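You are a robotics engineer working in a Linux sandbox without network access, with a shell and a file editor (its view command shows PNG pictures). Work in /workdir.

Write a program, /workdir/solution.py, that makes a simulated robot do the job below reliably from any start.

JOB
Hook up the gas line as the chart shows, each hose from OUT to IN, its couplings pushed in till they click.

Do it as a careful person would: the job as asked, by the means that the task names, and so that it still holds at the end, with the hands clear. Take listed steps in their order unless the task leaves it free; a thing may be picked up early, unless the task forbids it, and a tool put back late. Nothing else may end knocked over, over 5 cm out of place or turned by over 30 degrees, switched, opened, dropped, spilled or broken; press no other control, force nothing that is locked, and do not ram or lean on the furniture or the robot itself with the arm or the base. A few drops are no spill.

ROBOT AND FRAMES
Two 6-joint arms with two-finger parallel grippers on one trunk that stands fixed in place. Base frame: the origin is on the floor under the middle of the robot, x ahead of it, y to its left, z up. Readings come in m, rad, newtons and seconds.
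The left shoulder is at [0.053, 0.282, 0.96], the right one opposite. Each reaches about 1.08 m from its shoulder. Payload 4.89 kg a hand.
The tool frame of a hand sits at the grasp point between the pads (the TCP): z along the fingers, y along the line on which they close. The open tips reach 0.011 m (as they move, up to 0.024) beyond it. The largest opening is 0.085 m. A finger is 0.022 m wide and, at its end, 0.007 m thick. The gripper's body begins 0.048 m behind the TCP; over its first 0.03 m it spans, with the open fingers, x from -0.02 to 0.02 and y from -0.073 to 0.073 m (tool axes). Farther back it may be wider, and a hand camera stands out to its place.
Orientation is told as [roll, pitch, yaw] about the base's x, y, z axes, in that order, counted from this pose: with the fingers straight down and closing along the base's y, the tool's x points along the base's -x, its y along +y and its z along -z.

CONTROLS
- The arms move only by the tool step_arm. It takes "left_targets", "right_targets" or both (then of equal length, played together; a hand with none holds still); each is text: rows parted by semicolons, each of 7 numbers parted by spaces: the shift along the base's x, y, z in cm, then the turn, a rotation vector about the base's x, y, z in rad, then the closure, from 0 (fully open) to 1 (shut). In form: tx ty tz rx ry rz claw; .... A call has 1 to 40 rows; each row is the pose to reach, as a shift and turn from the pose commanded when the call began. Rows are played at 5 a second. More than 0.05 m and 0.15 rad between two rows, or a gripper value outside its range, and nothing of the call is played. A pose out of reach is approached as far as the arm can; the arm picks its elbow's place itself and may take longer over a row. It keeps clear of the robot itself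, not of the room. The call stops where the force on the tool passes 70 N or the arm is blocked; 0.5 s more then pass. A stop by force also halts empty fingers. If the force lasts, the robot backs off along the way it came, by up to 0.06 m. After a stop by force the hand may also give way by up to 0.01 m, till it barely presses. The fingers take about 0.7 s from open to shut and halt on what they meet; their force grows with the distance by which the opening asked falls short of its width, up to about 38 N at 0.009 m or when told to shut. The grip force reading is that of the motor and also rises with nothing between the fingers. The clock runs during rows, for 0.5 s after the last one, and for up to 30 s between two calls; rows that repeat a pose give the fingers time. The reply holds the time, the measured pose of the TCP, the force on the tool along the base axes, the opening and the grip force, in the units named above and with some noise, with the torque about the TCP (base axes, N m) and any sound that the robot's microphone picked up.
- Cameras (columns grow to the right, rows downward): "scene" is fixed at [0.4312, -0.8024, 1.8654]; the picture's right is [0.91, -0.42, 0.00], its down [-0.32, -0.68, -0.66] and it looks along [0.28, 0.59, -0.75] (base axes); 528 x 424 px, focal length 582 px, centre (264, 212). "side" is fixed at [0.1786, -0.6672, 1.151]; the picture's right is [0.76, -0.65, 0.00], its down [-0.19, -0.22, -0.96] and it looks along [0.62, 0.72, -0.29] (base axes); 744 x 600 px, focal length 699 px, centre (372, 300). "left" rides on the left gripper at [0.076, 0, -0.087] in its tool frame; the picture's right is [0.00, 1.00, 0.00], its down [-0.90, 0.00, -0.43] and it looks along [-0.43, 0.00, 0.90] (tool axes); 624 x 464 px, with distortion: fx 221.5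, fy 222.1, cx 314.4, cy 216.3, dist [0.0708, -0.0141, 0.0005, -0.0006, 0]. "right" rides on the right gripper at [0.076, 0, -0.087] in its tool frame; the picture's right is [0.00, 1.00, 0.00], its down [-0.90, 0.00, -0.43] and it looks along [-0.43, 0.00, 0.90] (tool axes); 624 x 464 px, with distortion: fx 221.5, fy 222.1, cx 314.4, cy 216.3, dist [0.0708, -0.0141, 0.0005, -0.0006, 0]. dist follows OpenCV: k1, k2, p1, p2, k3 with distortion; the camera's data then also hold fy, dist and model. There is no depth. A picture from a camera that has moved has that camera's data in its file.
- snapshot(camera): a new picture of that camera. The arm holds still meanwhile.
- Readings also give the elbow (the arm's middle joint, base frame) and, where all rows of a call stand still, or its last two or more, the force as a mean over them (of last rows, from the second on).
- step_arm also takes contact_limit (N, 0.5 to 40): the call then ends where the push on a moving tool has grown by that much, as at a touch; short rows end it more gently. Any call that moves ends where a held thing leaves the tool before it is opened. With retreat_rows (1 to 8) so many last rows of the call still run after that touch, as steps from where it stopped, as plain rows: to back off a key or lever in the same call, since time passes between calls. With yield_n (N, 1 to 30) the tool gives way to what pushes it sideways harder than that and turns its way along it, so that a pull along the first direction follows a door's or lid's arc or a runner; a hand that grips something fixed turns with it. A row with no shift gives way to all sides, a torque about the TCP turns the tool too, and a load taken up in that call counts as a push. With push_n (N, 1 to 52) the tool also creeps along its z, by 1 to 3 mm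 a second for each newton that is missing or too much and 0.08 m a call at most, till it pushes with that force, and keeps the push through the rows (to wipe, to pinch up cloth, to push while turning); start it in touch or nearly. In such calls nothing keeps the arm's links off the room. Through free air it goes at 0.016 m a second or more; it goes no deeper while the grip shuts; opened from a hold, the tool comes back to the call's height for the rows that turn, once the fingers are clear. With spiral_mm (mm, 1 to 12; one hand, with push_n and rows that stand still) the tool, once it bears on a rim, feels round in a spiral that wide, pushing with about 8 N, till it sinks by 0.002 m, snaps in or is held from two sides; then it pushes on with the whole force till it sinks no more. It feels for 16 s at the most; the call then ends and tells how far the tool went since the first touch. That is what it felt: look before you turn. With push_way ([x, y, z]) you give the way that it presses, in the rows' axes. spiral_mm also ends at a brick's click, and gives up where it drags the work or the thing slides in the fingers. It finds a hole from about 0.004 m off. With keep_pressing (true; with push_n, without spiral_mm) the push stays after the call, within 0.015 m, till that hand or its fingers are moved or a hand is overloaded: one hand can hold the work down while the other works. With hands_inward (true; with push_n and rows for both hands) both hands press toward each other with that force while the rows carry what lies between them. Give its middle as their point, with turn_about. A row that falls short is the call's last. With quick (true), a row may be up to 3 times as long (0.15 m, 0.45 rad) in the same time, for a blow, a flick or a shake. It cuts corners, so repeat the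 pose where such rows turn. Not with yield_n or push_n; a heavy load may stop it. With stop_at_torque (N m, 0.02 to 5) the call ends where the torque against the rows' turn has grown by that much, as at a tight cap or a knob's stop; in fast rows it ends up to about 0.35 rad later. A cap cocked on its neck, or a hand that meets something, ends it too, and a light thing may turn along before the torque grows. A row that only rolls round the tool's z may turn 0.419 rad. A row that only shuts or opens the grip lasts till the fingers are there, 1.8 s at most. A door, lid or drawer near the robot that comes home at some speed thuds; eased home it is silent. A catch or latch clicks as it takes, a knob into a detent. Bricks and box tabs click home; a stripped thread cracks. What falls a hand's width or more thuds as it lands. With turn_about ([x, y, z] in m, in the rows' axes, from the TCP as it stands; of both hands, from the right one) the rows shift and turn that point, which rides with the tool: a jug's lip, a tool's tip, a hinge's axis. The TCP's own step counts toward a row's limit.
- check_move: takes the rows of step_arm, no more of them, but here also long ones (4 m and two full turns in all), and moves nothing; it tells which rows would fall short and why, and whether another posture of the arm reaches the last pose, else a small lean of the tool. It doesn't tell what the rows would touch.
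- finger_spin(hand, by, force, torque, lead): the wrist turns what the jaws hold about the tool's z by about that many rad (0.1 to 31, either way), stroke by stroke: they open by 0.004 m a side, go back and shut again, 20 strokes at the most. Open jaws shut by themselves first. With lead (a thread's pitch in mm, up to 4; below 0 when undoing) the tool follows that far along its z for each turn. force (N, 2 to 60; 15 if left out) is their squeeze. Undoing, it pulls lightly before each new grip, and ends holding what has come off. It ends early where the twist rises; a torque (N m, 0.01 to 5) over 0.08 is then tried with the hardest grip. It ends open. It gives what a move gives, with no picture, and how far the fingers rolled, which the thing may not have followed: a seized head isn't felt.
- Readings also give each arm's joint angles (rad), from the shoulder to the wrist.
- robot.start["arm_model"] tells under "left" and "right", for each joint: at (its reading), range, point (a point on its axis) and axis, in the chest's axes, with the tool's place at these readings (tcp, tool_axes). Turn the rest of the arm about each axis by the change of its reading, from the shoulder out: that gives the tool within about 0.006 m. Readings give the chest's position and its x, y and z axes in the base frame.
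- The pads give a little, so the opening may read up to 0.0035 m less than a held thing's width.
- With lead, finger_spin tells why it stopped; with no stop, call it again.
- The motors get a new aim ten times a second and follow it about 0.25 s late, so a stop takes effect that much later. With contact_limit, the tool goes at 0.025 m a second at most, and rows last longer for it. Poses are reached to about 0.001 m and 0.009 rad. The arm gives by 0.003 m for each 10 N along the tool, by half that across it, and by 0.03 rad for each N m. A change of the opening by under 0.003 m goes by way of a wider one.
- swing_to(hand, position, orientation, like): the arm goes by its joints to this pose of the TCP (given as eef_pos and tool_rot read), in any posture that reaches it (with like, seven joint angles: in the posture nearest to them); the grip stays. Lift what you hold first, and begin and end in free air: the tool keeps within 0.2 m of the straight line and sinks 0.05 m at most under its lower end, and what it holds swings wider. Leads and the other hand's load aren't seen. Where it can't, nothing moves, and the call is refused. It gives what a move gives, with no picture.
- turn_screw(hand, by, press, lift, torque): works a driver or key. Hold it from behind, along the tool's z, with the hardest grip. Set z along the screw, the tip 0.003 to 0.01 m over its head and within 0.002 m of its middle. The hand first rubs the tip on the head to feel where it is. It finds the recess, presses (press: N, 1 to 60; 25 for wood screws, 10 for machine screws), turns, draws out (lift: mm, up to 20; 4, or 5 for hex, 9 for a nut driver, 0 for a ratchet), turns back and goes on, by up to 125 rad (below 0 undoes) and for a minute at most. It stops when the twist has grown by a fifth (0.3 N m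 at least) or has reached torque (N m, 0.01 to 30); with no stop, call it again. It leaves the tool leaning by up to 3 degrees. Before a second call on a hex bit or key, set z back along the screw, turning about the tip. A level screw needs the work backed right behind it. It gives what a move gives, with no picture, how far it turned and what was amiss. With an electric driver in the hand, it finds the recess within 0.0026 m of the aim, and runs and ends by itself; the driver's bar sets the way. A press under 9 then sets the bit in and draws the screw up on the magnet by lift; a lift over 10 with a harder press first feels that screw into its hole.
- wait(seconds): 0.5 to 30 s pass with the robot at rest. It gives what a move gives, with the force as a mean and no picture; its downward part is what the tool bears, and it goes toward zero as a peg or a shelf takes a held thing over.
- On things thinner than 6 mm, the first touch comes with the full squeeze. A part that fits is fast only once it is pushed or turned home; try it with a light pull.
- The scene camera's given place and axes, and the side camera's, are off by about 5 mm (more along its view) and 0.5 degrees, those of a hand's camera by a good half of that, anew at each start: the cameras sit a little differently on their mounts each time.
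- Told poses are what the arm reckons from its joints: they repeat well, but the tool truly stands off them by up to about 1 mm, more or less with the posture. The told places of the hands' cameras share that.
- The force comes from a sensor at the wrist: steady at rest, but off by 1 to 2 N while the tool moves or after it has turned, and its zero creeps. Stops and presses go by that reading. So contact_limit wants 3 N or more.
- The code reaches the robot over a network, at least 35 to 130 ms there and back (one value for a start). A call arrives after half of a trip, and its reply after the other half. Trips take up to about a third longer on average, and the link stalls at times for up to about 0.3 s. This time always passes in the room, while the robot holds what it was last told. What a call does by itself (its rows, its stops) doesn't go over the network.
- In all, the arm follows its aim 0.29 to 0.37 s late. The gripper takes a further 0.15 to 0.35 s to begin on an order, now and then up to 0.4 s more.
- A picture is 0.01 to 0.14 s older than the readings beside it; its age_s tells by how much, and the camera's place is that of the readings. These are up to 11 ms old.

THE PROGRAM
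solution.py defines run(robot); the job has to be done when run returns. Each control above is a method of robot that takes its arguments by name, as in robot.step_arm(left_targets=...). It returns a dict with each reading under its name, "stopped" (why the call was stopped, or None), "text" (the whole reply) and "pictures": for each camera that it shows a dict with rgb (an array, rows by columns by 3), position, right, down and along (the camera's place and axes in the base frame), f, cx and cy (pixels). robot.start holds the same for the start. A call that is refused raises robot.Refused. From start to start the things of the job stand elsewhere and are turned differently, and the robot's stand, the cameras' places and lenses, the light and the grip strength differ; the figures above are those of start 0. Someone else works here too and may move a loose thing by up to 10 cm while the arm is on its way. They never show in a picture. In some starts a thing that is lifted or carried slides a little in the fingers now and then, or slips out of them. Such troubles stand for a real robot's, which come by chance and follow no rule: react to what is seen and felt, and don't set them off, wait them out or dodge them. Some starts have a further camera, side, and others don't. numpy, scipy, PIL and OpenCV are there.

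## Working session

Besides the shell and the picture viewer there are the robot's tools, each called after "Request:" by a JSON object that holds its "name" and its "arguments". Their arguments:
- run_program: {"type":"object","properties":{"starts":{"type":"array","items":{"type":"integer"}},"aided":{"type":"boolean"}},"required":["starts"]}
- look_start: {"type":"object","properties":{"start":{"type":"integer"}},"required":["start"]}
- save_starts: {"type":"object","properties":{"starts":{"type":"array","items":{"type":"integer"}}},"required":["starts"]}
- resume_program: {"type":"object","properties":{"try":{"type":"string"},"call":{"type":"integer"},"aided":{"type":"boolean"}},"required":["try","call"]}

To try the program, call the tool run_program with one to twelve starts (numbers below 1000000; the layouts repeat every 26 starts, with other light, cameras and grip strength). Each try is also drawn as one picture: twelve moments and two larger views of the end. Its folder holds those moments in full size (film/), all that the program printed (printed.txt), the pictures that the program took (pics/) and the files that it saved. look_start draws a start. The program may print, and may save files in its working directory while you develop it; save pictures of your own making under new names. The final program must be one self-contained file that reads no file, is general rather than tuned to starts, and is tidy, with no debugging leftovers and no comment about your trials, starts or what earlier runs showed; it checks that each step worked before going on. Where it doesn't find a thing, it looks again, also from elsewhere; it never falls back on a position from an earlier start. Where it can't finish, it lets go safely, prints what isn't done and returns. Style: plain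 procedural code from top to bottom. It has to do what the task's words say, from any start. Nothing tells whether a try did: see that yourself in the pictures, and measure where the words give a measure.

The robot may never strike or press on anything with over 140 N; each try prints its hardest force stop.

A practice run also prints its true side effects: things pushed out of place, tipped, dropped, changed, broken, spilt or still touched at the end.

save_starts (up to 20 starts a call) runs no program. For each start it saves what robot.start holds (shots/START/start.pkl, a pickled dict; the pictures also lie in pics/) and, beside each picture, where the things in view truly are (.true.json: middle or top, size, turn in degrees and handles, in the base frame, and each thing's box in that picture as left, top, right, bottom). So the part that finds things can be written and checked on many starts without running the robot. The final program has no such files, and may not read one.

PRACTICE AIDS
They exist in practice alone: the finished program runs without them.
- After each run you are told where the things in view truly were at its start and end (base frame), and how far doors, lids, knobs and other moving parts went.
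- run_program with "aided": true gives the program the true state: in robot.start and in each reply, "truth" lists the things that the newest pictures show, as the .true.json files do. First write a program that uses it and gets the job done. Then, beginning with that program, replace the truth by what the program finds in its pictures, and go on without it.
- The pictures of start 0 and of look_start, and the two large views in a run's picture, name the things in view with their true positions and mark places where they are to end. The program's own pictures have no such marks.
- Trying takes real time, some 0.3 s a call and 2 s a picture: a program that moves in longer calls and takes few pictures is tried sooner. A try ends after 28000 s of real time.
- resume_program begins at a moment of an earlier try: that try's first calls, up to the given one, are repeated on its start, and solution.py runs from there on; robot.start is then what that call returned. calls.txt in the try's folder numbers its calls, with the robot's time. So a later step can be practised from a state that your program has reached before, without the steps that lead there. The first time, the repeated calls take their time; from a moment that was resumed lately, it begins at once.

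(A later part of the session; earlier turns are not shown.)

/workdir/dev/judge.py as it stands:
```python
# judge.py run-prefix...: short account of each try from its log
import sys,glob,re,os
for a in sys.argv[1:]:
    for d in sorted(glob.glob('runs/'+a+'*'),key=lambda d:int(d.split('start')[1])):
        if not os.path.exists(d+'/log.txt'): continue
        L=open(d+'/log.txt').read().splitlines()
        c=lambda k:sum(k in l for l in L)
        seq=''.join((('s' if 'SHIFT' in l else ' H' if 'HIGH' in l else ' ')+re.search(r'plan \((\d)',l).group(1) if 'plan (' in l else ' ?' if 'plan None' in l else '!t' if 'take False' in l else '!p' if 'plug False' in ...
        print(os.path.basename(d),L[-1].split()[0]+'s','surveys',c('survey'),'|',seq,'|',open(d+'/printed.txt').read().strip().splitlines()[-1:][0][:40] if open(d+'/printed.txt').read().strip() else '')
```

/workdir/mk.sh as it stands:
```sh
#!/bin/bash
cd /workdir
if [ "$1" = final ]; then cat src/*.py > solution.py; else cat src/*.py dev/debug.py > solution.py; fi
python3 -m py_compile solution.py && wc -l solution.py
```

Request:
{"name": "run_program", "arguments": {"starts": [317,343,369,307,333,330,313,315,329,336,337,319]}}

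```text
start 317: the program ran to its end; ended at 497 s after 224 calls; force stops 0; side effects: none; picture: runs/028_start317/film.png
truly, at the start (base frame, m): amber hose middle [0.738, 0.302, 0.731]; hose coupling middle [0.818, 0.395, 0.733], turned -64.0 degrees; hose coupling middle [0.864, 0.312, 0.733], turned -65.0 degrees; amber hose middle [0.685, 0.208, 0.731]; hose coupling middle [0.784, 0.133, 0.733], turned -150.0 degrees; hose coupling middle [0.702, 0.083, 0.733], turned -151.0 degrees; amber hose middle [0.828, -0.396, 0.729]; hose coupling middle [0.936, -0.333, 0.733], turned -83.0 degrees; hose coupling middle [0.949, -0.428, 0.733], turned -83.0 degrees; amber hose middle [0.685, -0.12, 0.729]; hose coupling middle [0.633, -0.006, 0.733], turned 2.0 degrees; hose coupling middle [0.729, -0.003, 0.733], turned 2.0 degrees
truly, at the end (base frame, m): amber hose middle [0.751, 0.127, 0.754]; hose coupling middle [0.857, 0.024, 0.767], turned 90.0 degrees; hose coupling middle [0.857, 0.23, 0.767], turned 90.0 degrees; amber hose middle [0.747, 0.057, 0.746]; hose coupling middle [0.857, 0.139, 0.767], turned -90.0 degrees; hose coupling middle [0.857, -0.024, 0.767], turned -90.0 degrees; amber hose middle [0.745, -0.185, 0.747]; hose coupling middle [0.857, -0.115, 0.767], turned -90.0 degrees; hose coupling middle [0.857, -0.254, 0.767], turned -90.0 degrees; amber hose middle [0.772, -0.057, 0.75]; hose coupling middle [0.857, 0.091, 0.767], turned -89.0 degrees; hose coupling middle [0.857, -0.206, 0.767], turned -91.0 degrees; notebook middle [1.13, 0.47, 0.731], turned -86.0 degrees
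The gas line is hooked up as the chart shows.

start 343: the program ran to its end; ended at 513 s after 253 calls; force stops 0; side effects: none; picture: runs/028_start343/film.png
truly, at the start (base frame, m): amber hose middle [0.738, 0.302, 0.731]; hose coupling middle [0.818, 0.395, 0.733], turned -64.0 degrees; hose coupling middle [0.864, 0.312, 0.733], turned -65.0 degrees; amber hose middle [0.685, 0.208, 0.731]; hose coupling middle [0.784, 0.133, 0.733], turned -150.0 degrees; hose coupling middle [0.702, 0.083, 0.733], turned -151.0 degrees; amber hose middle [0.828, -0.396, 0.729]; hose coupling middle [0.936, -0.333, 0.733], turned -83.0 degrees; hose coupling middle [0.949, -0.428, 0.733], turned -83.0 degrees; amber hose middle [0.685, -0.12, 0.729]; hose coupling middle [0.633, -0.006, 0.733], turned 2.0 degrees; hose coupling middle [0.729, -0.003, 0.733], turned 2.0 degrees
truly, at the end (base frame, m): amber hose middle [0.751, 0.127, 0.754]; hose coupling middle [0.857, 0.024, 0.767], turned 90.0 degrees; hose coupling middle [0.857, 0.23, 0.767], turned 90.0 degrees; amber hose middle [0.747, 0.057, 0.746]; hose coupling middle [0.857, 0.139, 0.767], turned -90.0 degrees; hose coupling middle [0.857, -0.024, 0.767], turned -90.0 degrees; amber hose middle [0.745, -0.186, 0.747]; hose coupling middle [0.857, -0.115, 0.767], turned -90.0 degrees; hose coupling middle [0.857, -0.254, 0.767], turned -90.0 degrees; amber hose middle [0.772, -0.057, 0.75]; hose coupling middle [0.857, 0.091, 0.767], turned -89.0 degrees; hose coupling middle [0.857, -0.206, 0.767], turned -90.0 degrees; notebook middle [1.13, 0.47, 0.731], turned -86.0 degrees
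The gas line is hooked up as the chart shows.

start 369: the program ran to its end; ended at 448 s after 203 calls; force stops 0; side effects: none; picture: runs/028_start369/film.png
truly, at the start (base frame, m): amber hose middle [0.738, 0.302, 0.731]; hose coupling middle [0.818, 0.395, 0.733], turned -64.0 degrees; hose coupling middle [0.864, 0.312, 0.733], turned -65.0 degrees; amber hose middle [0.685, 0.208, 0.731]; hose coupling middle [0.784, 0.133, 0.733], turned -150.0 degrees; hose coupling middle [0.702, 0.083, 0.733], turned -151.0 degrees; amber hose middle [0.828, -0.396, 0.729]; hose coupling middle [0.936, -0.333, 0.733], turned -83.0 degrees; hose coupling middle [0.949, -0.428, 0.733], turned -83.0 degrees; amber hose middle [0.685, -0.12, 0.729]; hose coupling middle [0.633, -0.006, 0.733], turned 2.0 degrees; hose coupling middle [0.729, -0.003, 0.733], turned 2.0 degrees
truly, at the end (base frame, m): amber hose middle [0.751, 0.126, 0.754]; hose coupling middle [0.857, 0.024, 0.767], turned 90.0 degrees; hose coupling middle [0.857, 0.23, 0.767], turned 90.0 degrees; amber hose middle [0.747, 0.057, 0.747]; hose coupling middle [0.857, 0.139, 0.767], turned -90.0 degrees; hose coupling middle [0.857, -0.024, 0.767], turned -90.0 degrees; amber hose middle [0.745, -0.186, 0.747]; hose coupling middle [0.857, -0.115, 0.767], turned -90.0 degrees; hose coupling middle [0.857, -0.254, 0.767], turned -89.0 degrees; amber hose middle [0.772, -0.058, 0.751]; hose coupling middle [0.857, 0.091, 0.767], turned -89.0 degrees; hose coupling middle [0.857, -0.206, 0.767], turned -90.0 degrees; notebook middle [1.13, 0.47, 0.731], turned -86.0 degrees
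The gas line is hooked up as the chart shows.

start 307: the program ran to its end; ended at 407 s after 205 calls; force stops 0; side effects: none; picture: runs/028_start307/film.png
truly, at the start (base frame, m): amber hose middle [0.674, 0.291, 0.729]; hose coupling middle [0.74, 0.398, 0.733], turned -54.0 degrees; hose coupling middle [0.796, 0.32, 0.733], turned -54.0 degrees; amber hose middle [0.753, 0.252, 0.735]; hose coupling middle [0.806, 0.134, 0.733], turned 175.0 degrees; hose coupling middle [0.711, 0.142, 0.733], turned 175.0 degrees; amber hose middle [0.863, -0.408, 0.729]; hose coupling middle [0.973, -0.349, 0.733], turned -85.0 degrees; hose coupling middle [0.982, -0.445, 0.733], turned -85.0 degrees; amber hose middle [0.636, -0.063, 0.729]; hose coupling middle [0.647, 0.062, 0.733], turned -28.0 degrees; hose coupling middle [0.732, 0.017, 0.733], turned -28.0 degrees
truly, at the end (base frame, m): amber hose middle [0.751, 0.127, 0.75]; hose coupling middle [0.857, 0.23, 0.767], turned -90.0 degrees; hose coupling middle [0.857, 0.024, 0.767], turned -90.0 degrees; amber hose middle [0.749, 0.048, 0.746]; hose coupling middle [0.857, 0.139, 0.767], turned -90.0 degrees; hose coupling middle [0.857, -0.024, 0.767], turned -90.0 degrees; amber hose middle [0.745, -0.183, 0.747]; hose coupling middle [0.857, -0.115, 0.767], turned -90.0 degrees; hose coupling middle [0.857, -0.254, 0.767], turned -90.0 degrees; amber hose middle [0.772, -0.057, 0.75]; hose coupling middle [0.857, 0.091, 0.767], turned -89.0 degrees; hose coupling middle [0.857, -0.206, 0.767], turned -90.0 degrees; notebook middle [1.13, 0.47, 0.731], turned -86.0 degrees
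The gas line is hooked up as the chart shows.

start 333: the program ran to its end; ended at 436 s after 199 calls; force stops 0; side effects: none; picture: runs/028_start333/film.png
truly, at the start (base frame, m): amber hose middle [0.674, 0.291, 0.729]; hose coupling middle [0.74, 0.398, 0.733], turned -54.0 degrees; hose coupling middle [0.796, 0.32, 0.733], turned -54.0 degrees; amber hose middle [0.753, 0.252, 0.735]; hose coupling middle [0.806, 0.134, 0.733], turned 175.0 degrees; hose coupling middle [0.711, 0.142, 0.733], turned 175.0 degrees; amber hose middle [0.863, -0.408, 0.729]; hose coupling middle [0.973, -0.349, 0.733], turned -85.0 degrees; hose coupling middle [0.982, -0.445, 0.733], turned -85.0 degrees; amber hose middle [0.636, -0.063, 0.729]; hose coupling middle [0.647, 0.062, 0.733], turned -28.0 degrees; hose coupling middle [0.732, 0.017, 0.733], turned -28.0 degrees
truly, at the end (base frame, m): amber hose middle [0.751, 0.126, 0.75]; hose coupling middle [0.857, 0.23, 0.767], turned -90.0 degrees; hose coupling middle [0.857, 0.024, 0.767], turned -90.0 degrees; amber hose middle [0.748, 0.048, 0.746]; hose coupling middle [0.857, 0.139, 0.767], turned -90.0 degrees; hose coupling middle [0.857, -0.024, 0.767], turned -90.0 degrees; amber hose middle [0.745, -0.184, 0.747]; hose coupling middle [0.857, -0.115, 0.767], turned -89.0 degrees; hose coupling middle [0.857, -0.254, 0.767], turned -91.0 degrees; amber hose middle [0.772, -0.057, 0.75]; hose coupling middle [0.857, 0.091, 0.767], turned -90.0 degrees; hose coupling middle [0.857, -0.206, 0.767], turned -91.0 degrees; notebook middle [1.13, 0.47, 0.731], turned -86.0 degrees
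The gas line is hooked up as the chart shows.

start 330: the program ran to its end; ended at 489 s after 246 calls; force stops 0; side effects: none; picture: runs/028_start330/film.png
truly, at the start (base frame, m): amber hose middle [0.819, 0.352, 0.732]; hose coupling middle [0.907, 0.44, 0.733], turned -66.0 degrees; hose coupling middle [0.945, 0.353, 0.733], turned -70.0 degrees; amber hose middle [0.809, 0.264, 0.729]; hose coupling middle [0.838, 0.143, 0.733], turned 171.0 degrees; hose coupling middle [0.743, 0.158, 0.733], turned 172.0 degrees; amber hose middle [0.766, -0.348, 0.729]; hose coupling middle [0.89, -0.325, 0.733], turned -102.0 degrees; hose coupling middle [0.869, -0.419, 0.733], turned -102.0 degrees; amber hose middle [0.776, -0.089, 0.729]; hose coupling middle [0.69, 0.002, 0.733], turned 21.0 degrees; hose coupling middle [0.78, 0.036, 0.733], turned 21.0 degrees
truly, at the end (base frame, m): amber hose middle [0.751, 0.126, 0.751]; hose coupling middle [0.857, 0.23, 0.767], turned -90.0 degrees; hose coupling middle [0.857, 0.024, 0.767], turned -90.0 degrees; amber hose middle [0.747, 0.057, 0.747]; hose coupling middle [0.857, 0.139, 0.767], turned -90.0 degrees; hose coupling middle [0.857, -0.024, 0.767], turned -90.0 degrees; amber hose middle [0.745, -0.185, 0.748]; hose coupling middle [0.857, -0.115, 0.767], turned -90.0 degrees; hose coupling middle [0.857, -0.254, 0.767], turned -90.0 degrees; amber hose middle [0.772, -0.057, 0.75]; hose coupling middle [0.857, 0.091, 0.767], turned -90.0 degrees; hose coupling middle [0.857, -0.206, 0.767], turned -90.0 degrees; notebook middle [1.13, 0.47, 0.731], turned -86.0 degrees
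The gas line is hooked up as the chart shows.

start 313: the program ran to its end; ended at 527 s after 295 calls; force stops 0; side effects: none; picture: runs/028_start313/film.png
truly, at the start (base frame, m): amber hose middle [0.662, 0.365, 0.729]; hose coupling middle [0.753, 0.451, 0.733], turned -69.0 degrees; hose coupling middle [0.787, 0.361, 0.733], turned -69.0 degrees; amber hose middle [0.784, 0.089, 0.729]; hose coupling middle [0.837, -0.024, 0.733], turned -177.0 degrees; hose coupling middle [0.741, -0.028, 0.733], turned -177.0 degrees; amber hose middle [0.717, -0.34, 0.73]; hose coupling middle [0.824, -0.278, 0.734], turned -82.0 degrees; hose coupling middle [0.838, -0.371, 0.733], turned -83.0 degrees; amber hose middle [0.733, -0.241, 0.731]; hose coupling middle [0.723, -0.114, 0.733], turned -16.0 degrees; hose coupling middle [0.811, -0.148, 0.733], turned -19.0 degrees
truly, at the end (base frame, m): amber hose middle [0.751, 0.177, 0.75]; hose coupling middle [0.857, 0.28, 0.767], turned -90.0 degrees; hose coupling middle [0.857, 0.074, 0.767], turned -90.0 degrees; amber hose middle [0.747, 0.109, 0.746]; hose coupling middle [0.857, 0.189, 0.767], turned -90.0 degrees; hose coupling middle [0.857, 0.026, 0.767], turned -90.0 degrees; amber hose middle [0.746, -0.132, 0.748]; hose coupling middle [0.857, -0.065, 0.767], turned -90.0 degrees; hose coupling middle [0.857, -0.204, 0.767], turned -90.0 degrees; amber hose middle [0.77, -0.008, 0.755]; hose coupling middle [0.857, 0.14, 0.767], turned -88.0 degrees; hose coupling middle [0.857, -0.156, 0.767], turned -91.0 degrees; notebook middle [1.13, 0.52, 0.731], turned -86.0 degrees
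The gas line is hooked up as the chart shows.

start 315: the program ran to its end; ended at 482 s after 259 calls; force stops 0; side effects: none; picture: runs/028_start315/film.png
truly, at the start (base frame, m): amber hose middle [0.748, 0.421, 0.729]; hose coupling middle [0.852, 0.489, 0.733], turned -79.0 degrees; hose coupling middle [0.87, 0.395, 0.733], turned -79.0 degrees; amber hose middle [0.726, 0.184, 0.729]; hose coupling middle [0.79, 0.076, 0.733], turned -172.0 degrees; hose coupling middle [0.695, 0.063, 0.733], turned -172.0 degrees; amber hose middle [0.68, -0.354, 0.729]; hose coupling middle [0.778, -0.277, 0.733], turned -74.0 degrees; hose coupling middle [0.804, -0.369, 0.733], turned -74.0 degrees; amber hose middle [0.802, -0.146, 0.729]; hose coupling middle [0.732, -0.043, 0.733], turned 11.0 degrees; hose coupling middle [0.827, -0.024, 0.733], turned 11.0 degrees
truly, at the end (base frame, m): amber hose middle [0.751, 0.177, 0.75]; hose coupling middle [0.857, 0.28, 0.767], turned -90.0 degrees; hose coupling middle [0.857, 0.074, 0.767], turned -90.0 degrees; amber hose middle [0.747, 0.108, 0.746]; hose coupling middle [0.857, 0.189, 0.767], turned -90.0 degrees; hose coupling middle [0.857, 0.026, 0.767], turned -90.0 degrees; amber hose middle [0.745, -0.132, 0.748]; hose coupling middle [0.857, -0.065, 0.767], turned -90.0 degrees; hose coupling middle [0.857, -0.204, 0.767], turned -90.0 degrees; amber hose middle [0.771, -0.007, 0.756]; hose coupling middle [0.857, 0.141, 0.767], turned -89.0 degrees; hose coupling middle [0.857, -0.156, 0.767], turned -91.0 degrees; notebook middle [1.13, 0.52, 0.731], turned -86.0 degrees
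The gas line is hooked up as the chart shows.

start 329: the program ran to its end; ended at 469 s after 236 calls; force stops 0; side effects: none; picture: runs/028_start329/film.png
truly, at the start (base frame, m): amber hose middle [0.694, 0.393, 0.729]; hose coupling middle [0.814, 0.426, 0.733], turned -97.0 degrees; hose coupling middle [0.802, 0.331, 0.733], turned -97.0 degrees; amber hose middle [0.705, 0.213, 0.729]; hose coupling middle [0.772, 0.107, 0.733], turned -171.0 degrees; hose coupling middle [0.677, 0.092, 0.733], turned -171.0 degrees; amber hose middle [0.913, -0.329, 0.729]; hose coupling middle [1.011, -0.252, 0.733], turned -75.0 degrees; hose coupling middle [1.036, -0.345, 0.733], turned -75.0 degrees; amber hose middle [0.792, -0.194, 0.729]; hose coupling middle [0.734, -0.083, 0.733], turned 5.0 degrees; hose coupling middle [0.83, -0.074, 0.733], turned 5.0 degrees
truly, at the end (base frame, m): amber hose middle [0.751, 0.177, 0.75]; hose coupling middle [0.857, 0.28, 0.767], turned -90.0 degrees; hose coupling middle [0.857, 0.074, 0.767], turned -90.0 degrees; amber hose middle [0.747, 0.108, 0.746]; hose coupling middle [0.857, 0.189, 0.767], turned -90.0 degrees; hose coupling middle [0.857, 0.026, 0.767], turned -90.0 degrees; amber hose middle [0.745, -0.135, 0.748]; hose coupling middle [0.857, -0.065, 0.768], turned -90.0 degrees; hose coupling middle [0.857, -0.204, 0.767], turned -90.0 degrees; amber hose middle [0.771, -0.007, 0.755]; hose coupling middle [0.857, 0.141, 0.767], turned -90.0 degrees; hose coupling middle [0.857, -0.156, 0.767], turned -90.0 degrees; notebook middle [1.13, 0.52, 0.731], turned -86.0 degrees
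The gas line is hooked up as the chart shows.

start 336: the program ran to its end; ended at 515 s after 257 calls; force stops 0; side effects: none; picture: runs/028_start336/film.png
truly, at the start (base frame, m): amber hose middle [0.69, 0.447, 0.729]; hose coupling middle [0.8, 0.507, 0.733], turned -84.0 degrees; hose coupling middle [0.809, 0.411, 0.733], turned -84.0 degrees; amber hose middle [0.738, 0.238, 0.729]; hose coupling middle [0.775, 0.119, 0.733], turned 175.0 degrees; hose coupling middle [0.68, 0.128, 0.733], turned 175.0 degrees; amber hose middle [0.76, -0.361, 0.729]; hose coupling middle [0.869, -0.305, 0.733], turned -86.0 degrees; hose coupling middle [0.88, -0.382, 0.733], turned -78.0 degrees; amber hose middle [0.793, -0.231, 0.729]; hose coupling middle [0.71, -0.136, 0.733], turned 19.0 degrees; hose coupling middle [0.802, -0.107, 0.733], turned 19.0 degrees
truly, at the end (base frame, m): amber hose middle [0.751, 0.177, 0.75]; hose coupling middle [0.857, 0.28, 0.767], turned -90.0 degrees; hose coupling middle [0.857, 0.074, 0.767], turned -90.0 degrees; amber hose middle [0.747, 0.108, 0.746]; hose coupling middle [0.857, 0.189, 0.767], turned -90.0 degrees; hose coupling middle [0.857, 0.026, 0.767], turned -90.0 degrees; amber hose middle [0.745, -0.133, 0.748]; hose coupling middle [0.857, -0.065, 0.767], turned -90.0 degrees; hose coupling middle [0.857, -0.204, 0.767], turned -90.0 degrees; amber hose middle [0.771, -0.007, 0.755]; hose coupling middle [0.857, 0.141, 0.767], turned -89.0 degrees; hose coupling middle [0.857, -0.156, 0.767], turned -91.0 degrees; notebook middle [1.13, 0.52, 0.731], turned -86.0 degrees
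The gas line is hooked up as the chart shows.

start 337: the program ran to its end; ended at 435 s after 205 calls; force stops 0; side effects: none; picture: runs/028_start337/film.png
truly, at the start (base frame, m): amber hose middle [0.766, 0.455, 0.729]; hose coupling middle [0.891, 0.457, 0.733], turned -112.0 degrees; hose coupling middle [0.856, 0.368, 0.733], turned -112.0 degrees; amber hose middle [0.792, 0.314, 0.729]; hose coupling middle [0.833, 0.191, 0.733], turned 170.0 degrees; hose coupling middle [0.739, 0.208, 0.733], turned 170.0 degrees; amber hose middle [0.675, -0.314, 0.729]; hose coupling middle [0.799, -0.303, 0.733], turned -108.0 degrees; hose coupling middle [0.77, -0.394, 0.733], turned -108.0 degrees; amber hose middle [0.796, -0.071, 0.729]; hose coupling middle [0.747, 0.044, 0.733], turned 1.0 degrees; hose coupling middle [0.843, 0.045, 0.733], turned 1.0 degrees
truly, at the end (base frame, m): amber hose middle [0.751, 0.176, 0.75]; hose coupling middle [0.857, 0.28, 0.767], turned -90.0 degrees; hose coupling middle [0.857, 0.074, 0.767], turned -90.0 degrees; amber hose middle [0.748, 0.098, 0.747]; hose coupling middle [0.857, 0.189, 0.767], turned -90.0 degrees; hose coupling middle [0.857, 0.026, 0.767], turned -90.0 degrees; amber hose middle [0.746, -0.134, 0.748]; hose coupling middle [0.857, -0.065, 0.767], turned -90.0 degrees; hose coupling middle [0.857, -0.204, 0.767], turned -89.0 degrees; amber hose middle [0.772, -0.007, 0.751]; hose coupling middle [0.857, 0.141, 0.767], turned -89.0 degrees; hose coupling middle [0.857, -0.156, 0.767], turned -91.0 degrees; notebook middle [1.13, 0.52, 0.731], turned -86.0 degrees
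The gas line is hooked up as the chart shows.

start 319: the program ran to its end; ended at 469 s after 251 calls; force stops 0; side effects: none; picture: runs/028_start319/film.png
truly, at the start (base frame, m): amber hose middle [0.657, 0.374, 0.731]; hose coupling middle [0.783, 0.416, 0.733], turned -90.0 degrees; hose coupling middle [0.761, 0.314, 0.739], turned -94.0 degrees; amber hose middle [0.715, 0.273, 0.729]; hose coupling middle [0.805, 0.189, 0.733], turned -156.0 degrees; hose coupling middle [0.719, 0.146, 0.733], turned -157.0 degrees; amber hose middle [0.805, -0.318, 0.729]; hose coupling middle [0.93, -0.33, 0.733], turned -118.0 degrees; hose coupling middle [0.885, -0.414, 0.733], turned -118.0 degrees; amber hose middle [0.788, -0.184, 0.729]; hose coupling middle [0.734, -0.092, 0.733], turned 22.0 degrees; hose coupling middle [0.822, -0.056, 0.733], turned 22.0 degrees
truly, at the end (base frame, m): amber hose middle [0.751, 0.177, 0.75]; hose coupling middle [0.857, 0.28, 0.767], turned -90.0 degrees; hose coupling middle [0.857, 0.074, 0.767], turned -90.0 degrees; amber hose middle [0.747, 0.107, 0.746]; hose coupling middle [0.857, 0.189, 0.767], turned -90.0 degrees; hose coupling middle [0.857, 0.026, 0.767], turned -90.0 degrees; amber hose middle [0.745, -0.132, 0.748]; hose coupling middle [0.857, -0.065, 0.767], turned -90.0 degrees; hose coupling middle [0.857, -0.204, 0.767], turned -90.0 degrees; amber hose middle [0.772, -0.002, 0.755]; hose coupling middle [0.857, 0.141, 0.767], turned -89.0 degrees; hose coupling middle [0.857, -0.156, 0.767], turned -90.0 degrees; notebook middle [1.13, 0.52, 0.731], turned -86.0 degrees
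The gas line is hooked up as the chart shows.
```

```bash
cd /workdir && python3 dev/judge.py 028; grep -c thud runs/028*/log.txt | grep -v ":0"; cp -r src old/src_028; ./mk.sh final; grep -n "pickle\|open(\|_LOG\|debug\|print(" solution.py; awk 'length>120' solution.py | wc -l; md5sum solution.py
```

```text
028_start307 407s surveys 9 |  2 6 5 7 H4 1 3 0 | The gas line is hooked up as the chart s
028_start313 527s surveys 13 |  4 1 3 0 s2 2 s6!t s6 6 5 s7 7 | The gas line is hooked up as the chart s
028_start315 482s surveys 11 |  4 1 3 0 s6 s2 6 2 5 7 | The gas line is hooked up as the chart s
028_start317 496s surveys 10 |  2 6 H4 s1 1 H3 0 7 5 | The gas line is hooked up as the chart s
028_start319 469s surveys 11 |  4 1(LOST)!p 1 3 0 s2 6( slid2.2)( slid2.2) 2 5 7( slid2.7)( slid2.5) | The gas line is hooked up as the chart s
028_start329 469s surveys 10 |  4 1 3 0 s2 6( slid2.8)( slid2.2) 2 7 5 | The gas line is hooked up as the chart s
028_start330 489s surveys 11 |  6 2 H4 1 7 5 s3 s3 3( slid2.5)( slid2.5) 0 | The gas line is hooked up as the chart s
028_start333 435s surveys 9 |  6 2 5 7 H4 1 3( slid2.4) 0 | The gas line is hooked up as the chart s
028_start336 514s surveys 11 |  4 1 3 0 s2 6( slid3.0)( slid2.8) 2( slid9.4)!p 2 5 7 | The gas line is hooked up as the chart s
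028_start337 434s surveys 9 |  2 6 5 7 4 1 3 0 | The gas line is hooked up as the chart s
028_start343 513s surveys 11 |  6( slid6.5)!p 2 6 H4( slid3.2)( slid3.1) s1 1 3 0 7 5 | The gas line is hooked up as the chart s
028_start369 448s surveys 9 |  6 2 H4 1 3 0 7 5 | The gas line is hooked up as the chart s
1325 solution.py
813:def count_open(hoses):
826:        if crept or count_open(looks[-1]) >= len(unfinished(rig)):
1317:        print("A move was refused:", refusal)
1321:        print("Not done: the ports or the chart could not be made out, so no hose is plugged in.")
1323:        print("The gas line is hooked up as the chart shows.")
1325:        print(f"Not done: the hose from port {out_port + 1} (OUT) to port {in_port + 1} (IN), counted from the left.")
0
2c4a8829e3c5aaf19449cb298db3aef6  solution.py
```

Request:
{"name": "run_program", "arguments": {"starts": [5200,5201,5202,5203,5204,5205,5206,5207,5208,5209,5210,5211]}}

```text
start 5200: the program ran to its end; ended at 465 s after 230 calls; force stops 0; side effects: none; picture: runs/029_start5200/film.png
truly, at the start (base frame, m): amber hose middle [0.723, 0.448, 0.729]; hose coupling middle [0.839, 0.495, 0.733], turned -91.0 degrees; hose coupling middle [0.838, 0.399, 0.733], turned -91.0 degrees; amber hose middle [0.683, 0.286, 0.729]; hose coupling middle [0.779, 0.205, 0.733], turned -153.0 degrees; hose coupling middle [0.694, 0.161, 0.733], turned -153.0 degrees; amber hose middle [0.724, -0.323, 0.729]; hose coupling middle [0.844, -0.286, 0.733], turned -95.0 degrees; hose coupling middle [0.835, -0.381, 0.733], turned -95.0 degrees; amber hose middle [0.768, -0.136, 0.729]; hose coupling middle [0.661, -0.072, 0.733], turned 36.0 degrees; hose coupling middle [0.738, -0.015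, 0.733], turned 36.0 degrees
truly, at the end (base frame, m): amber hose middle [0.751, 0.176, 0.753]; hose coupling middle [0.857, 0.28, 0.767], turned -90.0 degrees; hose coupling middle [0.857, 0.074, 0.767], turned -90.0 degrees; amber hose middle [0.747, 0.107, 0.746]; hose coupling middle [0.857, 0.189, 0.767], turned -90.0 degrees; hose coupling middle [0.857, 0.026, 0.767], turned -90.0 degrees; amber hose middle [0.745, -0.132, 0.748]; hose coupling middle [0.857, -0.065, 0.767], turned -90.0 degrees; hose coupling middle [0.857, -0.204, 0.767], turned -90.0 degrees; amber hose middle [0.771, -0.007, 0.754]; hose coupling middle [0.857, 0.141, 0.767], turned -89.0 degrees; hose coupling middle [0.857, -0.156, 0.767], turned -91.0 degrees; notebook middle [1.13, 0.52, 0.731], turned -86.0 degrees
The gas line is hooked up as the chart shows.

start 5201: the program ran to its end; ended at 516 s after 267 calls; force stops 0; side effects: none; picture: runs/029_start5201/film.png
truly, at the start (base frame, m): amber hose middle [0.662, 0.365, 0.729]; hose coupling middle [0.753, 0.451, 0.733], turned -69.0 degrees; hose coupling middle [0.787, 0.361, 0.733], turned -69.0 degrees; amber hose middle [0.784, 0.089, 0.729]; hose coupling middle [0.837, -0.024, 0.733], turned -177.0 degrees; hose coupling middle [0.741, -0.028, 0.733], turned -177.0 degrees; amber hose middle [0.717, -0.34, 0.73]; hose coupling middle [0.824, -0.278, 0.734], turned -82.0 degrees; hose coupling middle [0.838, -0.371, 0.733], turned -83.0 degrees; amber hose middle [0.733, -0.241, 0.731]; hose coupling middle [0.723, -0.114, 0.733], turned -16.0 degrees; hose coupling middle [0.811, -0.148, 0.733], turned -19.0 degrees
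truly, at the end (base frame, m): amber hose middle [0.751, 0.177, 0.75]; hose coupling middle [0.857, 0.28, 0.767], turned -90.0 degrees; hose coupling middle [0.857, 0.074, 0.767], turned -90.0 degrees; amber hose middle [0.747, 0.107, 0.746]; hose coupling middle [0.857, 0.189, 0.767], turned -90.0 degrees; hose coupling middle [0.857, 0.026, 0.767], turned -90.0 degrees; amber hose middle [0.746, -0.133, 0.748]; hose coupling middle [0.857, -0.065, 0.767], turned -90.0 degrees; hose coupling middle [0.857, -0.204, 0.767], turned -89.0 degrees; amber hose middle [0.771, -0.008, 0.755]; hose coupling middle [0.857, 0.141, 0.767], turned -89.0 degrees; hose coupling middle [0.857, -0.156, 0.767], turned -91.0 degrees; notebook middle [1.13, 0.52, 0.731], turned -86.0 degrees
The gas line is hooked up as the chart shows.

start 5202: the program ran to its end; ended at 424 s after 208 calls; force stops 0; side effects: none; picture: runs/029_start5202/film.png
truly, at the start (base frame, m): amber hose middle [0.832, 0.448, 0.729]; hose coupling middle [0.956, 0.433, 0.733], turned -120.0 degrees; hose coupling middle [0.909, 0.349, 0.733], turned -120.0 degrees; amber hose middle [0.809, 0.137, 0.729]; hose coupling middle [0.81, 0.012, 0.733], turned 158.0 degrees; hose coupling middle [0.721, 0.048, 0.733], turned 158.0 degrees; amber hose middle [0.87, -0.359, 0.729]; hose coupling middle [0.986, -0.312, 0.733], turned -90.0 degrees; hose coupling middle [0.985, -0.408, 0.733], turned -90.0 degrees; amber hose middle [0.71, -0.159, 0.729]; hose coupling middle [0.639, -0.055, 0.733], turned 12.0 degrees; hose coupling middle [0.733, -0.036, 0.733], turned 12.0 degrees
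truly, at the end (base frame, m): amber hose middle [0.751, 0.126, 0.752]; hose coupling middle [0.857, 0.23, 0.767], turned -90.0 degrees; hose coupling middle [0.857, 0.024, 0.767], turned -90.0 degrees; amber hose middle [0.747, 0.058, 0.746]; hose coupling middle [0.857, 0.139, 0.767], turned -90.0 degrees; hose coupling middle [0.857, -0.024, 0.767], turned -90.0 degrees; amber hose middle [0.745, -0.185, 0.748]; hose coupling middle [0.857, -0.115, 0.767], turned -90.0 degrees; hose coupling middle [0.857, -0.254, 0.767], turned -90.0 degrees; amber hose middle [0.771, -0.057, 0.754]; hose coupling middle [0.857, 0.091, 0.767], turned -90.0 degrees; hose coupling middle [0.857, -0.206, 0.767], turned -90.0 degrees; notebook middle [1.13, 0.47, 0.731], turned -86.0 degrees
The gas line is hooked up as the chart shows.

start 5203: the program ran to its end; ended at 496 s after 250 calls; force stops 0; side effects: none; picture: runs/029_start5203/film.png
truly, at the start (base frame, m): amber hose middle [0.748, 0.421, 0.729]; hose coupling middle [0.852, 0.489, 0.733], turned -79.0 degrees; hose coupling middle [0.87, 0.395, 0.733], turned -79.0 degrees; amber hose middle [0.726, 0.184, 0.729]; hose coupling middle [0.79, 0.076, 0.733], turned -172.0 degrees; hose coupling middle [0.695, 0.063, 0.733], turned -172.0 degrees; amber hose middle [0.68, -0.354, 0.729]; hose coupling middle [0.778, -0.277, 0.733], turned -74.0 degrees; hose coupling middle [0.804, -0.369, 0.733], turned -74.0 degrees; amber hose middle [0.802, -0.146, 0.729]; hose coupling middle [0.732, -0.043, 0.733], turned 11.0 degrees; hose coupling middle [0.827, -0.024, 0.733], turned 11.0 degrees
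truly, at the end (base frame, m): amber hose middle [0.751, 0.177, 0.75]; hose coupling middle [0.857, 0.28, 0.767], turned -90.0 degrees; hose coupling middle [0.857, 0.074, 0.767], turned -90.0 degrees; amber hose middle [0.747, 0.108, 0.746]; hose coupling middle [0.857, 0.189, 0.767], turned -90.0 degrees; hose coupling middle [0.857, 0.026, 0.767], turned -90.0 degrees; amber hose middle [0.745, -0.132, 0.748]; hose coupling middle [0.857, -0.065, 0.767], turned -90.0 degrees; hose coupling middle [0.857, -0.204, 0.767], turned -91.0 degrees; amber hose middle [0.771, -0.007, 0.755]; hose coupling middle [0.857, 0.141, 0.767], turned -89.0 degrees; hose coupling middle [0.857, -0.156, 0.767], turned -91.0 degrees; notebook middle [1.13, 0.52, 0.731], turned -86.0 degrees
The gas line is hooked up as the chart shows.

start 5204: the program ran to its end; ended at 435 s after 206 calls; force stops 0; side effects: none; picture: runs/029_start5204/film.png
truly, at the start (base frame, m): amber hose middle [0.749, 0.494, 0.729]; hose coupling middle [0.872, 0.516, 0.733], turned -103.0 degrees; hose coupling middle [0.851, 0.422, 0.733], turned -103.0 degrees; amber hose middle [0.817, 0.251, 0.729]; hose coupling middle [0.822, 0.122, 0.733], turned 155.0 degrees; hose coupling middle [0.735, 0.163, 0.733], turned 155.0 degrees; amber hose middle [0.741, -0.338, 0.729]; hose coupling middle [0.858, -0.295, 0.733], turned -92.0 degrees; hose coupling middle [0.855, -0.39, 0.733], turned -92.0 degrees; amber hose middle [0.653, -0.115, 0.729]; hose coupling middle [0.674, 0.008, 0.733], turned -32.0 degrees; hose coupling middle [0.755, -0.044, 0.733], turned -32.0 degrees
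truly, at the end (base frame, m): amber hose middle [0.751, 0.176, 0.752]; hose coupling middle [0.857, 0.28, 0.767], turned -90.0 degrees; hose coupling middle [0.857, 0.074, 0.767], turned -90.0 degrees; amber hose middle [0.748, 0.1, 0.746]; hose coupling middle [0.857, 0.189, 0.767], turned -90.0 degrees; hose coupling middle [0.857, 0.026, 0.767], turned -90.0 degrees; amber hose middle [0.745, -0.132, 0.748]; hose coupling middle [0.857, -0.065, 0.767], turned -90.0 degrees; hose coupling middle [0.857, -0.204, 0.767], turned -90.0 degrees; amber hose middle [0.771, -0.007, 0.753]; hose coupling middle [0.857, 0.141, 0.767], turned -89.0 degrees; hose coupling middle [0.857, -0.156, 0.767], turned -91.0 degrees; notebook middle [1.13, 0.52, 0.731], turned -86.0 degrees
The gas line is hooked up as the chart shows.

start 5205: the program ran to its end; ended at 488 s after 217 calls; force stops 0; side effects: none; picture: runs/029_start5205/film.png
truly, at the start (base frame, m): amber hose middle [0.738, 0.302, 0.731]; hose coupling middle [0.818, 0.395, 0.733], turned -64.0 degrees; hose coupling middle [0.864, 0.312, 0.733], turned -65.0 degrees; amber hose middle [0.685, 0.208, 0.731]; hose coupling middle [0.784, 0.133, 0.733], turned -150.0 degrees; hose coupling middle [0.702, 0.083, 0.733], turned -151.0 degrees; amber hose middle [0.828, -0.396, 0.729]; hose coupling middle [0.936, -0.333, 0.733], turned -83.0 degrees; hose coupling middle [0.949, -0.428, 0.733], turned -83.0 degrees; amber hose middle [0.685, -0.12, 0.729]; hose coupling middle [0.633, -0.006, 0.733], turned 2.0 degrees; hose coupling middle [0.729, -0.003, 0.733], turned 2.0 degrees
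truly, at the end (base frame, m): amber hose middle [0.751, 0.127, 0.754]; hose coupling middle [0.857, 0.024, 0.767], turned 91.0 degrees; hose coupling middle [0.857, 0.23, 0.767], turned 89.0 degrees; amber hose middle [0.747, 0.057, 0.746]; hose coupling middle [0.857, 0.139, 0.767], turned -90.0 degrees; hose coupling middle [0.857, -0.024, 0.767], turned -90.0 degrees; amber hose middle [0.745, -0.185, 0.747]; hose coupling middle [0.857, -0.115, 0.767], turned -90.0 degrees; hose coupling middle [0.857, -0.254, 0.767], turned -90.0 degrees; amber hose middle [0.772, -0.057, 0.75]; hose coupling middle [0.857, 0.091, 0.767], turned -89.0 degrees; hose coupling middle [0.857, -0.206, 0.767], turned -91.0 degrees; notebook middle [1.13, 0.47, 0.731], turned -86.0 degrees
The gas line is hooked up as the chart shows.

start 5206: the program ran to its end; ended at 431 s after 214 calls; force stops 0; side effects: none; picture: runs/029_start5206/film.png
truly, at the start (base frame, m): amber hose middle [0.716, 0.442, 0.729]; hose coupling middle [0.839, 0.466, 0.733], turned -102.0 degrees; hose coupling middle [0.819, 0.372, 0.733], turned -102.0 degrees; amber hose middle [0.716, 0.223, 0.729]; hose coupling middle [0.756, 0.104, 0.733], turned 176.0 degrees; hose coupling middle [0.66, 0.11, 0.733], turned 176.0 degrees; amber hose middle [0.719, -0.286, 0.729]; hose coupling middle [0.841, -0.312, 0.733], turned -125.0 degrees; hose coupling middle [0.787, -0.391, 0.733], turned -125.0 degrees; amber hose middle [0.706, -0.131, 0.729]; hose coupling middle [0.664, -0.013, 0.733], turned -3.0 degrees; hose coupling middle [0.76, -0.018, 0.733], turned -3.0 degrees
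truly, at the end (base frame, m): amber hose middle [0.751, 0.175, 0.753]; hose coupling middle [0.857, 0.28, 0.767], turned -90.0 degrees; hose coupling middle [0.857, 0.074, 0.767], turned -90.0 degrees; amber hose middle [0.747, 0.107, 0.746]; hose coupling middle [0.857, 0.189, 0.767], turned -90.0 degrees; hose coupling middle [0.857, 0.026, 0.767], turned -90.0 degrees; amber hose middle [0.745, -0.132, 0.748]; hose coupling middle [0.857, -0.065, 0.767], turned -90.0 degrees; hose coupling middle [0.857, -0.204, 0.767], turned -90.0 degrees; amber hose middle [0.771, -0.007, 0.754]; hose coupling middle [0.857, 0.141, 0.767], turned -89.0 degrees; hose coupling middle [0.857, -0.156, 0.767], turned -91.0 degrees; notebook middle [1.13, 0.52, 0.731], turned -86.0 degrees
The gas line is hooked up as the chart shows.

start 5207: the program ran to its end; ended at 505 s after 251 calls; force stops 0; side effects: none; picture: runs/029_start5207/film.png
truly, at the start (base frame, m): amber hose middle [0.657, 0.374, 0.731]; hose coupling middle [0.783, 0.416, 0.733], turned -90.0 degrees; hose coupling middle [0.761, 0.314, 0.739], turned -94.0 degrees; amber hose middle [0.715, 0.273, 0.729]; hose coupling middle [0.805, 0.189, 0.733], turned -156.0 degrees; hose coupling middle [0.719, 0.146, 0.733], turned -157.0 degrees; amber hose middle [0.805, -0.318, 0.729]; hose coupling middle [0.93, -0.33, 0.733], turned -118.0 degrees; hose coupling middle [0.885, -0.414, 0.733], turned -118.0 degrees; amber hose middle [0.788, -0.184, 0.729]; hose coupling middle [0.734, -0.092, 0.733], turned 22.0 degrees; hose coupling middle [0.822, -0.056, 0.733], turned 22.0 degrees
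truly, at the end (base frame, m): amber hose middle [0.751, 0.177, 0.75]; hose coupling middle [0.857, 0.28, 0.767], turned -90.0 degrees; hose coupling middle [0.857, 0.074, 0.767], turned -90.0 degrees; amber hose middle [0.747, 0.108, 0.745]; hose coupling middle [0.857, 0.189, 0.767], turned -90.0 degrees; hose coupling middle [0.857, 0.026, 0.767], turned -90.0 degrees; amber hose middle [0.745, -0.133, 0.748]; hose coupling middle [0.857, -0.065, 0.767], turned -90.0 degrees; hose coupling middle [0.857, -0.204, 0.767], turned -90.0 degrees; amber hose middle [0.772, -0.002, 0.756]; hose coupling middle [0.857, 0.141, 0.767], turned -89.0 degrees; hose coupling middle [0.857, -0.156, 0.767], turned -91.0 degrees; notebook middle [1.13, 0.52, 0.731], turned -86.0 degrees
The gas line is hooked up as the chart shows.

start 5208: the program ran to its end; ended at 478 s after 220 calls; force stops 0; side effects: none; picture: runs/029_start5208/film.png
truly, at the start (base frame, m): amber hose middle [0.859, 0.372, 0.729]; hose coupling middle [0.94, 0.464, 0.733], turned -61.0 degrees; hose coupling middle [0.987, 0.38, 0.733], turned -61.0 degrees; amber hose middle [0.735, 0.254, 0.729]; hose coupling middle [0.791, 0.142, 0.733], turned -176.0 degrees; hose coupling middle [0.695, 0.136, 0.733], turned -176.0 degrees; amber hose middle [0.9, -0.363, 0.729]; hose coupling middle [1.009, -0.301, 0.733], turned -83.0 degrees; hose coupling middle [1.021, -0.396, 0.733], turned -83.0 degrees; amber hose middle [0.744, -0.06, 0.729]; hose coupling middle [0.664, 0.036, 0.733], turned 17.0 degrees; hose coupling middle [0.756, 0.064, 0.733], turned 17.0 degrees
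truly, at the end (base frame, m): amber hose middle [0.751, 0.181, 0.751]; hose coupling middle [0.857, 0.28, 0.767], turned -90.0 degrees; hose coupling middle [0.857, 0.074, 0.767], turned -90.0 degrees; amber hose middle [0.747, 0.108, 0.747]; hose coupling middle [0.857, 0.189, 0.767], turned -90.0 degrees; hose coupling middle [0.857, 0.026, 0.767], turned -90.0 degrees; amber hose middle [0.745, -0.133, 0.747]; hose coupling middle [0.857, -0.065, 0.767], turned -90.0 degrees; hose coupling middle [0.857, -0.204, 0.767], turned -91.0 degrees; amber hose middle [0.772, -0.007, 0.75]; hose coupling middle [0.857, 0.141, 0.767], turned -89.0 degrees; hose coupling middle [0.857, -0.156, 0.767], turned -91.0 degrees; notebook middle [1.13, 0.52, 0.731], turned -86.0 degrees
The gas line is hooked up as the chart shows.

start 5209: the program ran to its end; ended at 505 s after 263 calls; force stops 0; side effects: none; picture: runs/029_start5209/film.png
truly, at the start (base frame, m): amber hose middle [0.829, 0.438, 0.729]; hose coupling middle [0.943, 0.488, 0.733], turned -89.0 degrees; hose coupling middle [0.945, 0.392, 0.733], turned -89.0 degrees; amber hose middle [0.764, 0.168, 0.729]; hose coupling middle [0.834, 0.064, 0.733], turned -169.0 degrees; hose coupling middle [0.74, 0.045, 0.733], turned -169.0 degrees; amber hose middle [0.678, -0.355, 0.729]; hose coupling middle [0.773, -0.273, 0.733], turned -72.0 degrees; hose coupling middle [0.803, -0.364, 0.733], turned -72.0 degrees; amber hose middle [0.698, -0.15, 0.729]; hose coupling middle [0.7, -0.024, 0.733], turned -24.0 degrees; hose coupling middle [0.788, -0.063, 0.733], turned -24.0 degrees
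truly, at the end (base frame, m): amber hose middle [0.751, 0.175, 0.753]; hose coupling middle [0.857, 0.28, 0.767], turned -90.0 degrees; hose coupling middle [0.857, 0.074, 0.767], turned -90.0 degrees; amber hose middle [0.747, 0.107, 0.746]; hose coupling middle [0.857, 0.189, 0.767], turned -90.0 degrees; hose coupling middle [0.857, 0.026, 0.767], turned -90.0 degrees; amber hose middle [0.745, -0.133, 0.748]; hose coupling middle [0.857, -0.065, 0.767], turned -90.0 degrees; hose coupling middle [0.857, -0.204, 0.767], turned -90.0 degrees; amber hose middle [0.771, -0.007, 0.754]; hose coupling middle [0.857, 0.141, 0.767], turned -89.0 degrees; hose coupling middle [0.857, -0.156, 0.767], turned -90.0 degrees; notebook middle [1.13, 0.52, 0.731], turned -86.0 degrees
The gas line is hooked up as the chart shows.

start 5210: the program ran to its end; ended at 479 s after 236 calls; force stops 0; side effects: none; picture: runs/029_start5210/film.png
truly, at the start (base frame, m): amber hose middle [0.846, 0.508, 0.729]; hose coupling middle [0.97, 0.496, 0.733], turned -118.0 degrees; hose coupling middle [0.925, 0.412, 0.733], turned -118.0 degrees; amber hose middle [0.765, 0.195, 0.729]; hose coupling middle [0.769, 0.07, 0.733], turned 159.0 degrees; hose coupling middle [0.679, 0.104, 0.733], turned 159.0 degrees; amber hose middle [0.861, -0.428, 0.729]; hose coupling middle [0.941, -0.332, 0.733], turned -62.0 degrees; hose coupling middle [0.986, -0.417, 0.733], turned -62.0 degrees; amber hose middle [0.746, -0.181, 0.729]; hose coupling middle [0.673, -0.079, 0.733], turned 13.0 degrees; hose coupling middle [0.767, -0.058, 0.733], turned 13.0 degrees
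truly, at the end (base frame, m): amber hose middle [0.751, 0.177, 0.75]; hose coupling middle [0.857, 0.28, 0.767], turned -90.0 degrees; hose coupling middle [0.857, 0.074, 0.767], turned -90.0 degrees; amber hose middle [0.747, 0.108, 0.746]; hose coupling middle [0.857, 0.189, 0.767], turned -90.0 degrees; hose coupling middle [0.857, 0.026, 0.767], turned -90.0 degrees; amber hose middle [0.745, -0.132, 0.749]; hose coupling middle [0.857, -0.065, 0.767], turned -90.0 degrees; hose coupling middle [0.857, -0.204, 0.767], turned -90.0 degrees; amber hose middle [0.771, -0.007, 0.756]; hose coupling middle [0.857, 0.141, 0.767], turned -90.0 degrees; hose coupling middle [0.857, -0.156, 0.767], turned -90.0 degrees; notebook middle [1.13, 0.52, 0.731], turned -86.0 degrees
The gas line is hooked up as the chart shows.

start 5211: the program ran to its end; ended at 462 s after 222 calls; force stops 0; side effects: none; picture: runs/029_start5211/film.png
truly, at the start (base frame, m): amber hose middle [0.677, 0.405, 0.729]; hose coupling middle [0.784, 0.47, 0.733], turned -81.0 degrees; hose coupling middle [0.798, 0.375, 0.733], turned -81.0 degrees; amber hose middle [0.695, 0.22, 0.729]; hose coupling middle [0.756, 0.111, 0.733], turned -173.0 degrees; hose coupling middle [0.661, 0.099, 0.733], turned -173.0 degrees; amber hose middle [0.921, -0.416, 0.729]; hose coupling middle [0.972, -0.302, 0.733], turned -47.0 degrees; hose coupling middle [1.038, -0.372, 0.733], turned -47.0 degrees; amber hose middle [0.786, -0.139, 0.729]; hose coupling middle [0.686, -0.064, 0.733], turned 30.0 degrees; hose coupling middle [0.769, -0.015, 0.733], turned 30.0 degrees
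truly, at the end (base frame, m): amber hose middle [0.751, 0.176, 0.75]; hose coupling middle [0.857, 0.28, 0.767], turned -90.0 degrees; hose coupling middle [0.857, 0.074, 0.767], turned -90.0 degrees; amber hose middle [0.747, 0.108, 0.746]; hose coupling middle [0.857, 0.189, 0.767], turned -90.0 degrees; hose coupling middle [0.857, 0.026, 0.767], turned -91.0 degrees; amber hose middle [0.745, -0.132, 0.748]; hose coupling middle [0.857, -0.065, 0.767], turned -90.0 degrees; hose coupling middle [0.857, -0.204, 0.767], turned -90.0 degrees; amber hose middle [0.771, -0.007, 0.755]; hose coupling middle [0.857, 0.141, 0.767], turned -89.0 degrees; hose coupling middle [0.857, -0.156, 0.767], turned -90.0 degrees; notebook middle [1.13, 0.52, 0.731], turned -86.0 degrees
The gas line is hooked up as the chart shows.
```

```bash
cd /workdir && md5sum solution.py && ls -la runs/029_start5201 runs/029_start5201/film | head -30; ls runs/029_start5201/pics | head -5; ls runs/029_start5201/pics | wc -l; cut -d' ' -f4- runs/029_start5201/calls.txt | sort | uniq -c
```

```text
2c4a8829e3c5aaf19449cb298db3aef6  solution.py
runs/029_start5201:
total 1260
drwxr-xr-x   4 agent agent    4096 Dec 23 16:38 .
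drwxr-xr-x 136 agent agent    4096 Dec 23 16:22 ..
-rw-r--r--   1 agent agent    5484 Jan  1  1970 calls.txt
drwxr-xr-x   2 agent agent    4096 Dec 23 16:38 film
-rw-r--r--   1 agent agent 1182723 Jan  1  1970 film.png
drwxr-xr-x   2 agent agent   12288 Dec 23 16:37 pics
-rw-r--r--   1 agent agent      46 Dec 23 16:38 printed.txt
-rw-r--r--   1 agent agent   67200 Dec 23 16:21 solution.py

runs/029_start5201/film:
total 2376
drwxr-xr-x 2 agent agent   4096 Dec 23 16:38 .
drwxr-xr-x 4 agent agent   4096 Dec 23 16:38 ..
-rw-r--r-- 1 agent agent 232945 Jan  1  1970 00_0s.png
-rw-r--r-- 1 agent agent 193271 Jan  1  1970 01_25s.png
-rw-r--r-- 1 agent agent 193476 Jan  1  1970 02_49s.png
-rw-r--r-- 1 agent agent 192368 Jan  1  1970 03_79s.png
-rw-r--r-- 1 agent agent 192877 Jan  1  1970 04_116s.png
-rw-r--r-- 1 agent agent 193536 Jan  1  1970 05_145s.png
-rw-r--r-- 1 agent agent 193740 Jan  1  1970 06_190s.png
-rw-r--r-- 1 agent agent 195801 Jan  1  1970 07_229s.png
-rw-r--r-- 1 agent agent 191891 Jan  1  1970 08_292s.png
-rw-r--r-- 1 agent agent 195514 Jan  1  1970 09_366s.png
-rw-r--r-- 1 agent agent 196625 Jan  1  1970 10_429s.png
-rw-r--r-- 1 agent agent 228593 Jan  1  1970 11_516s.png
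000_left.json
000_left.png
000_right.json
000_right.png
000_scene.json
186
     24 check_move
     89 snapshot
    154 step_arm
```

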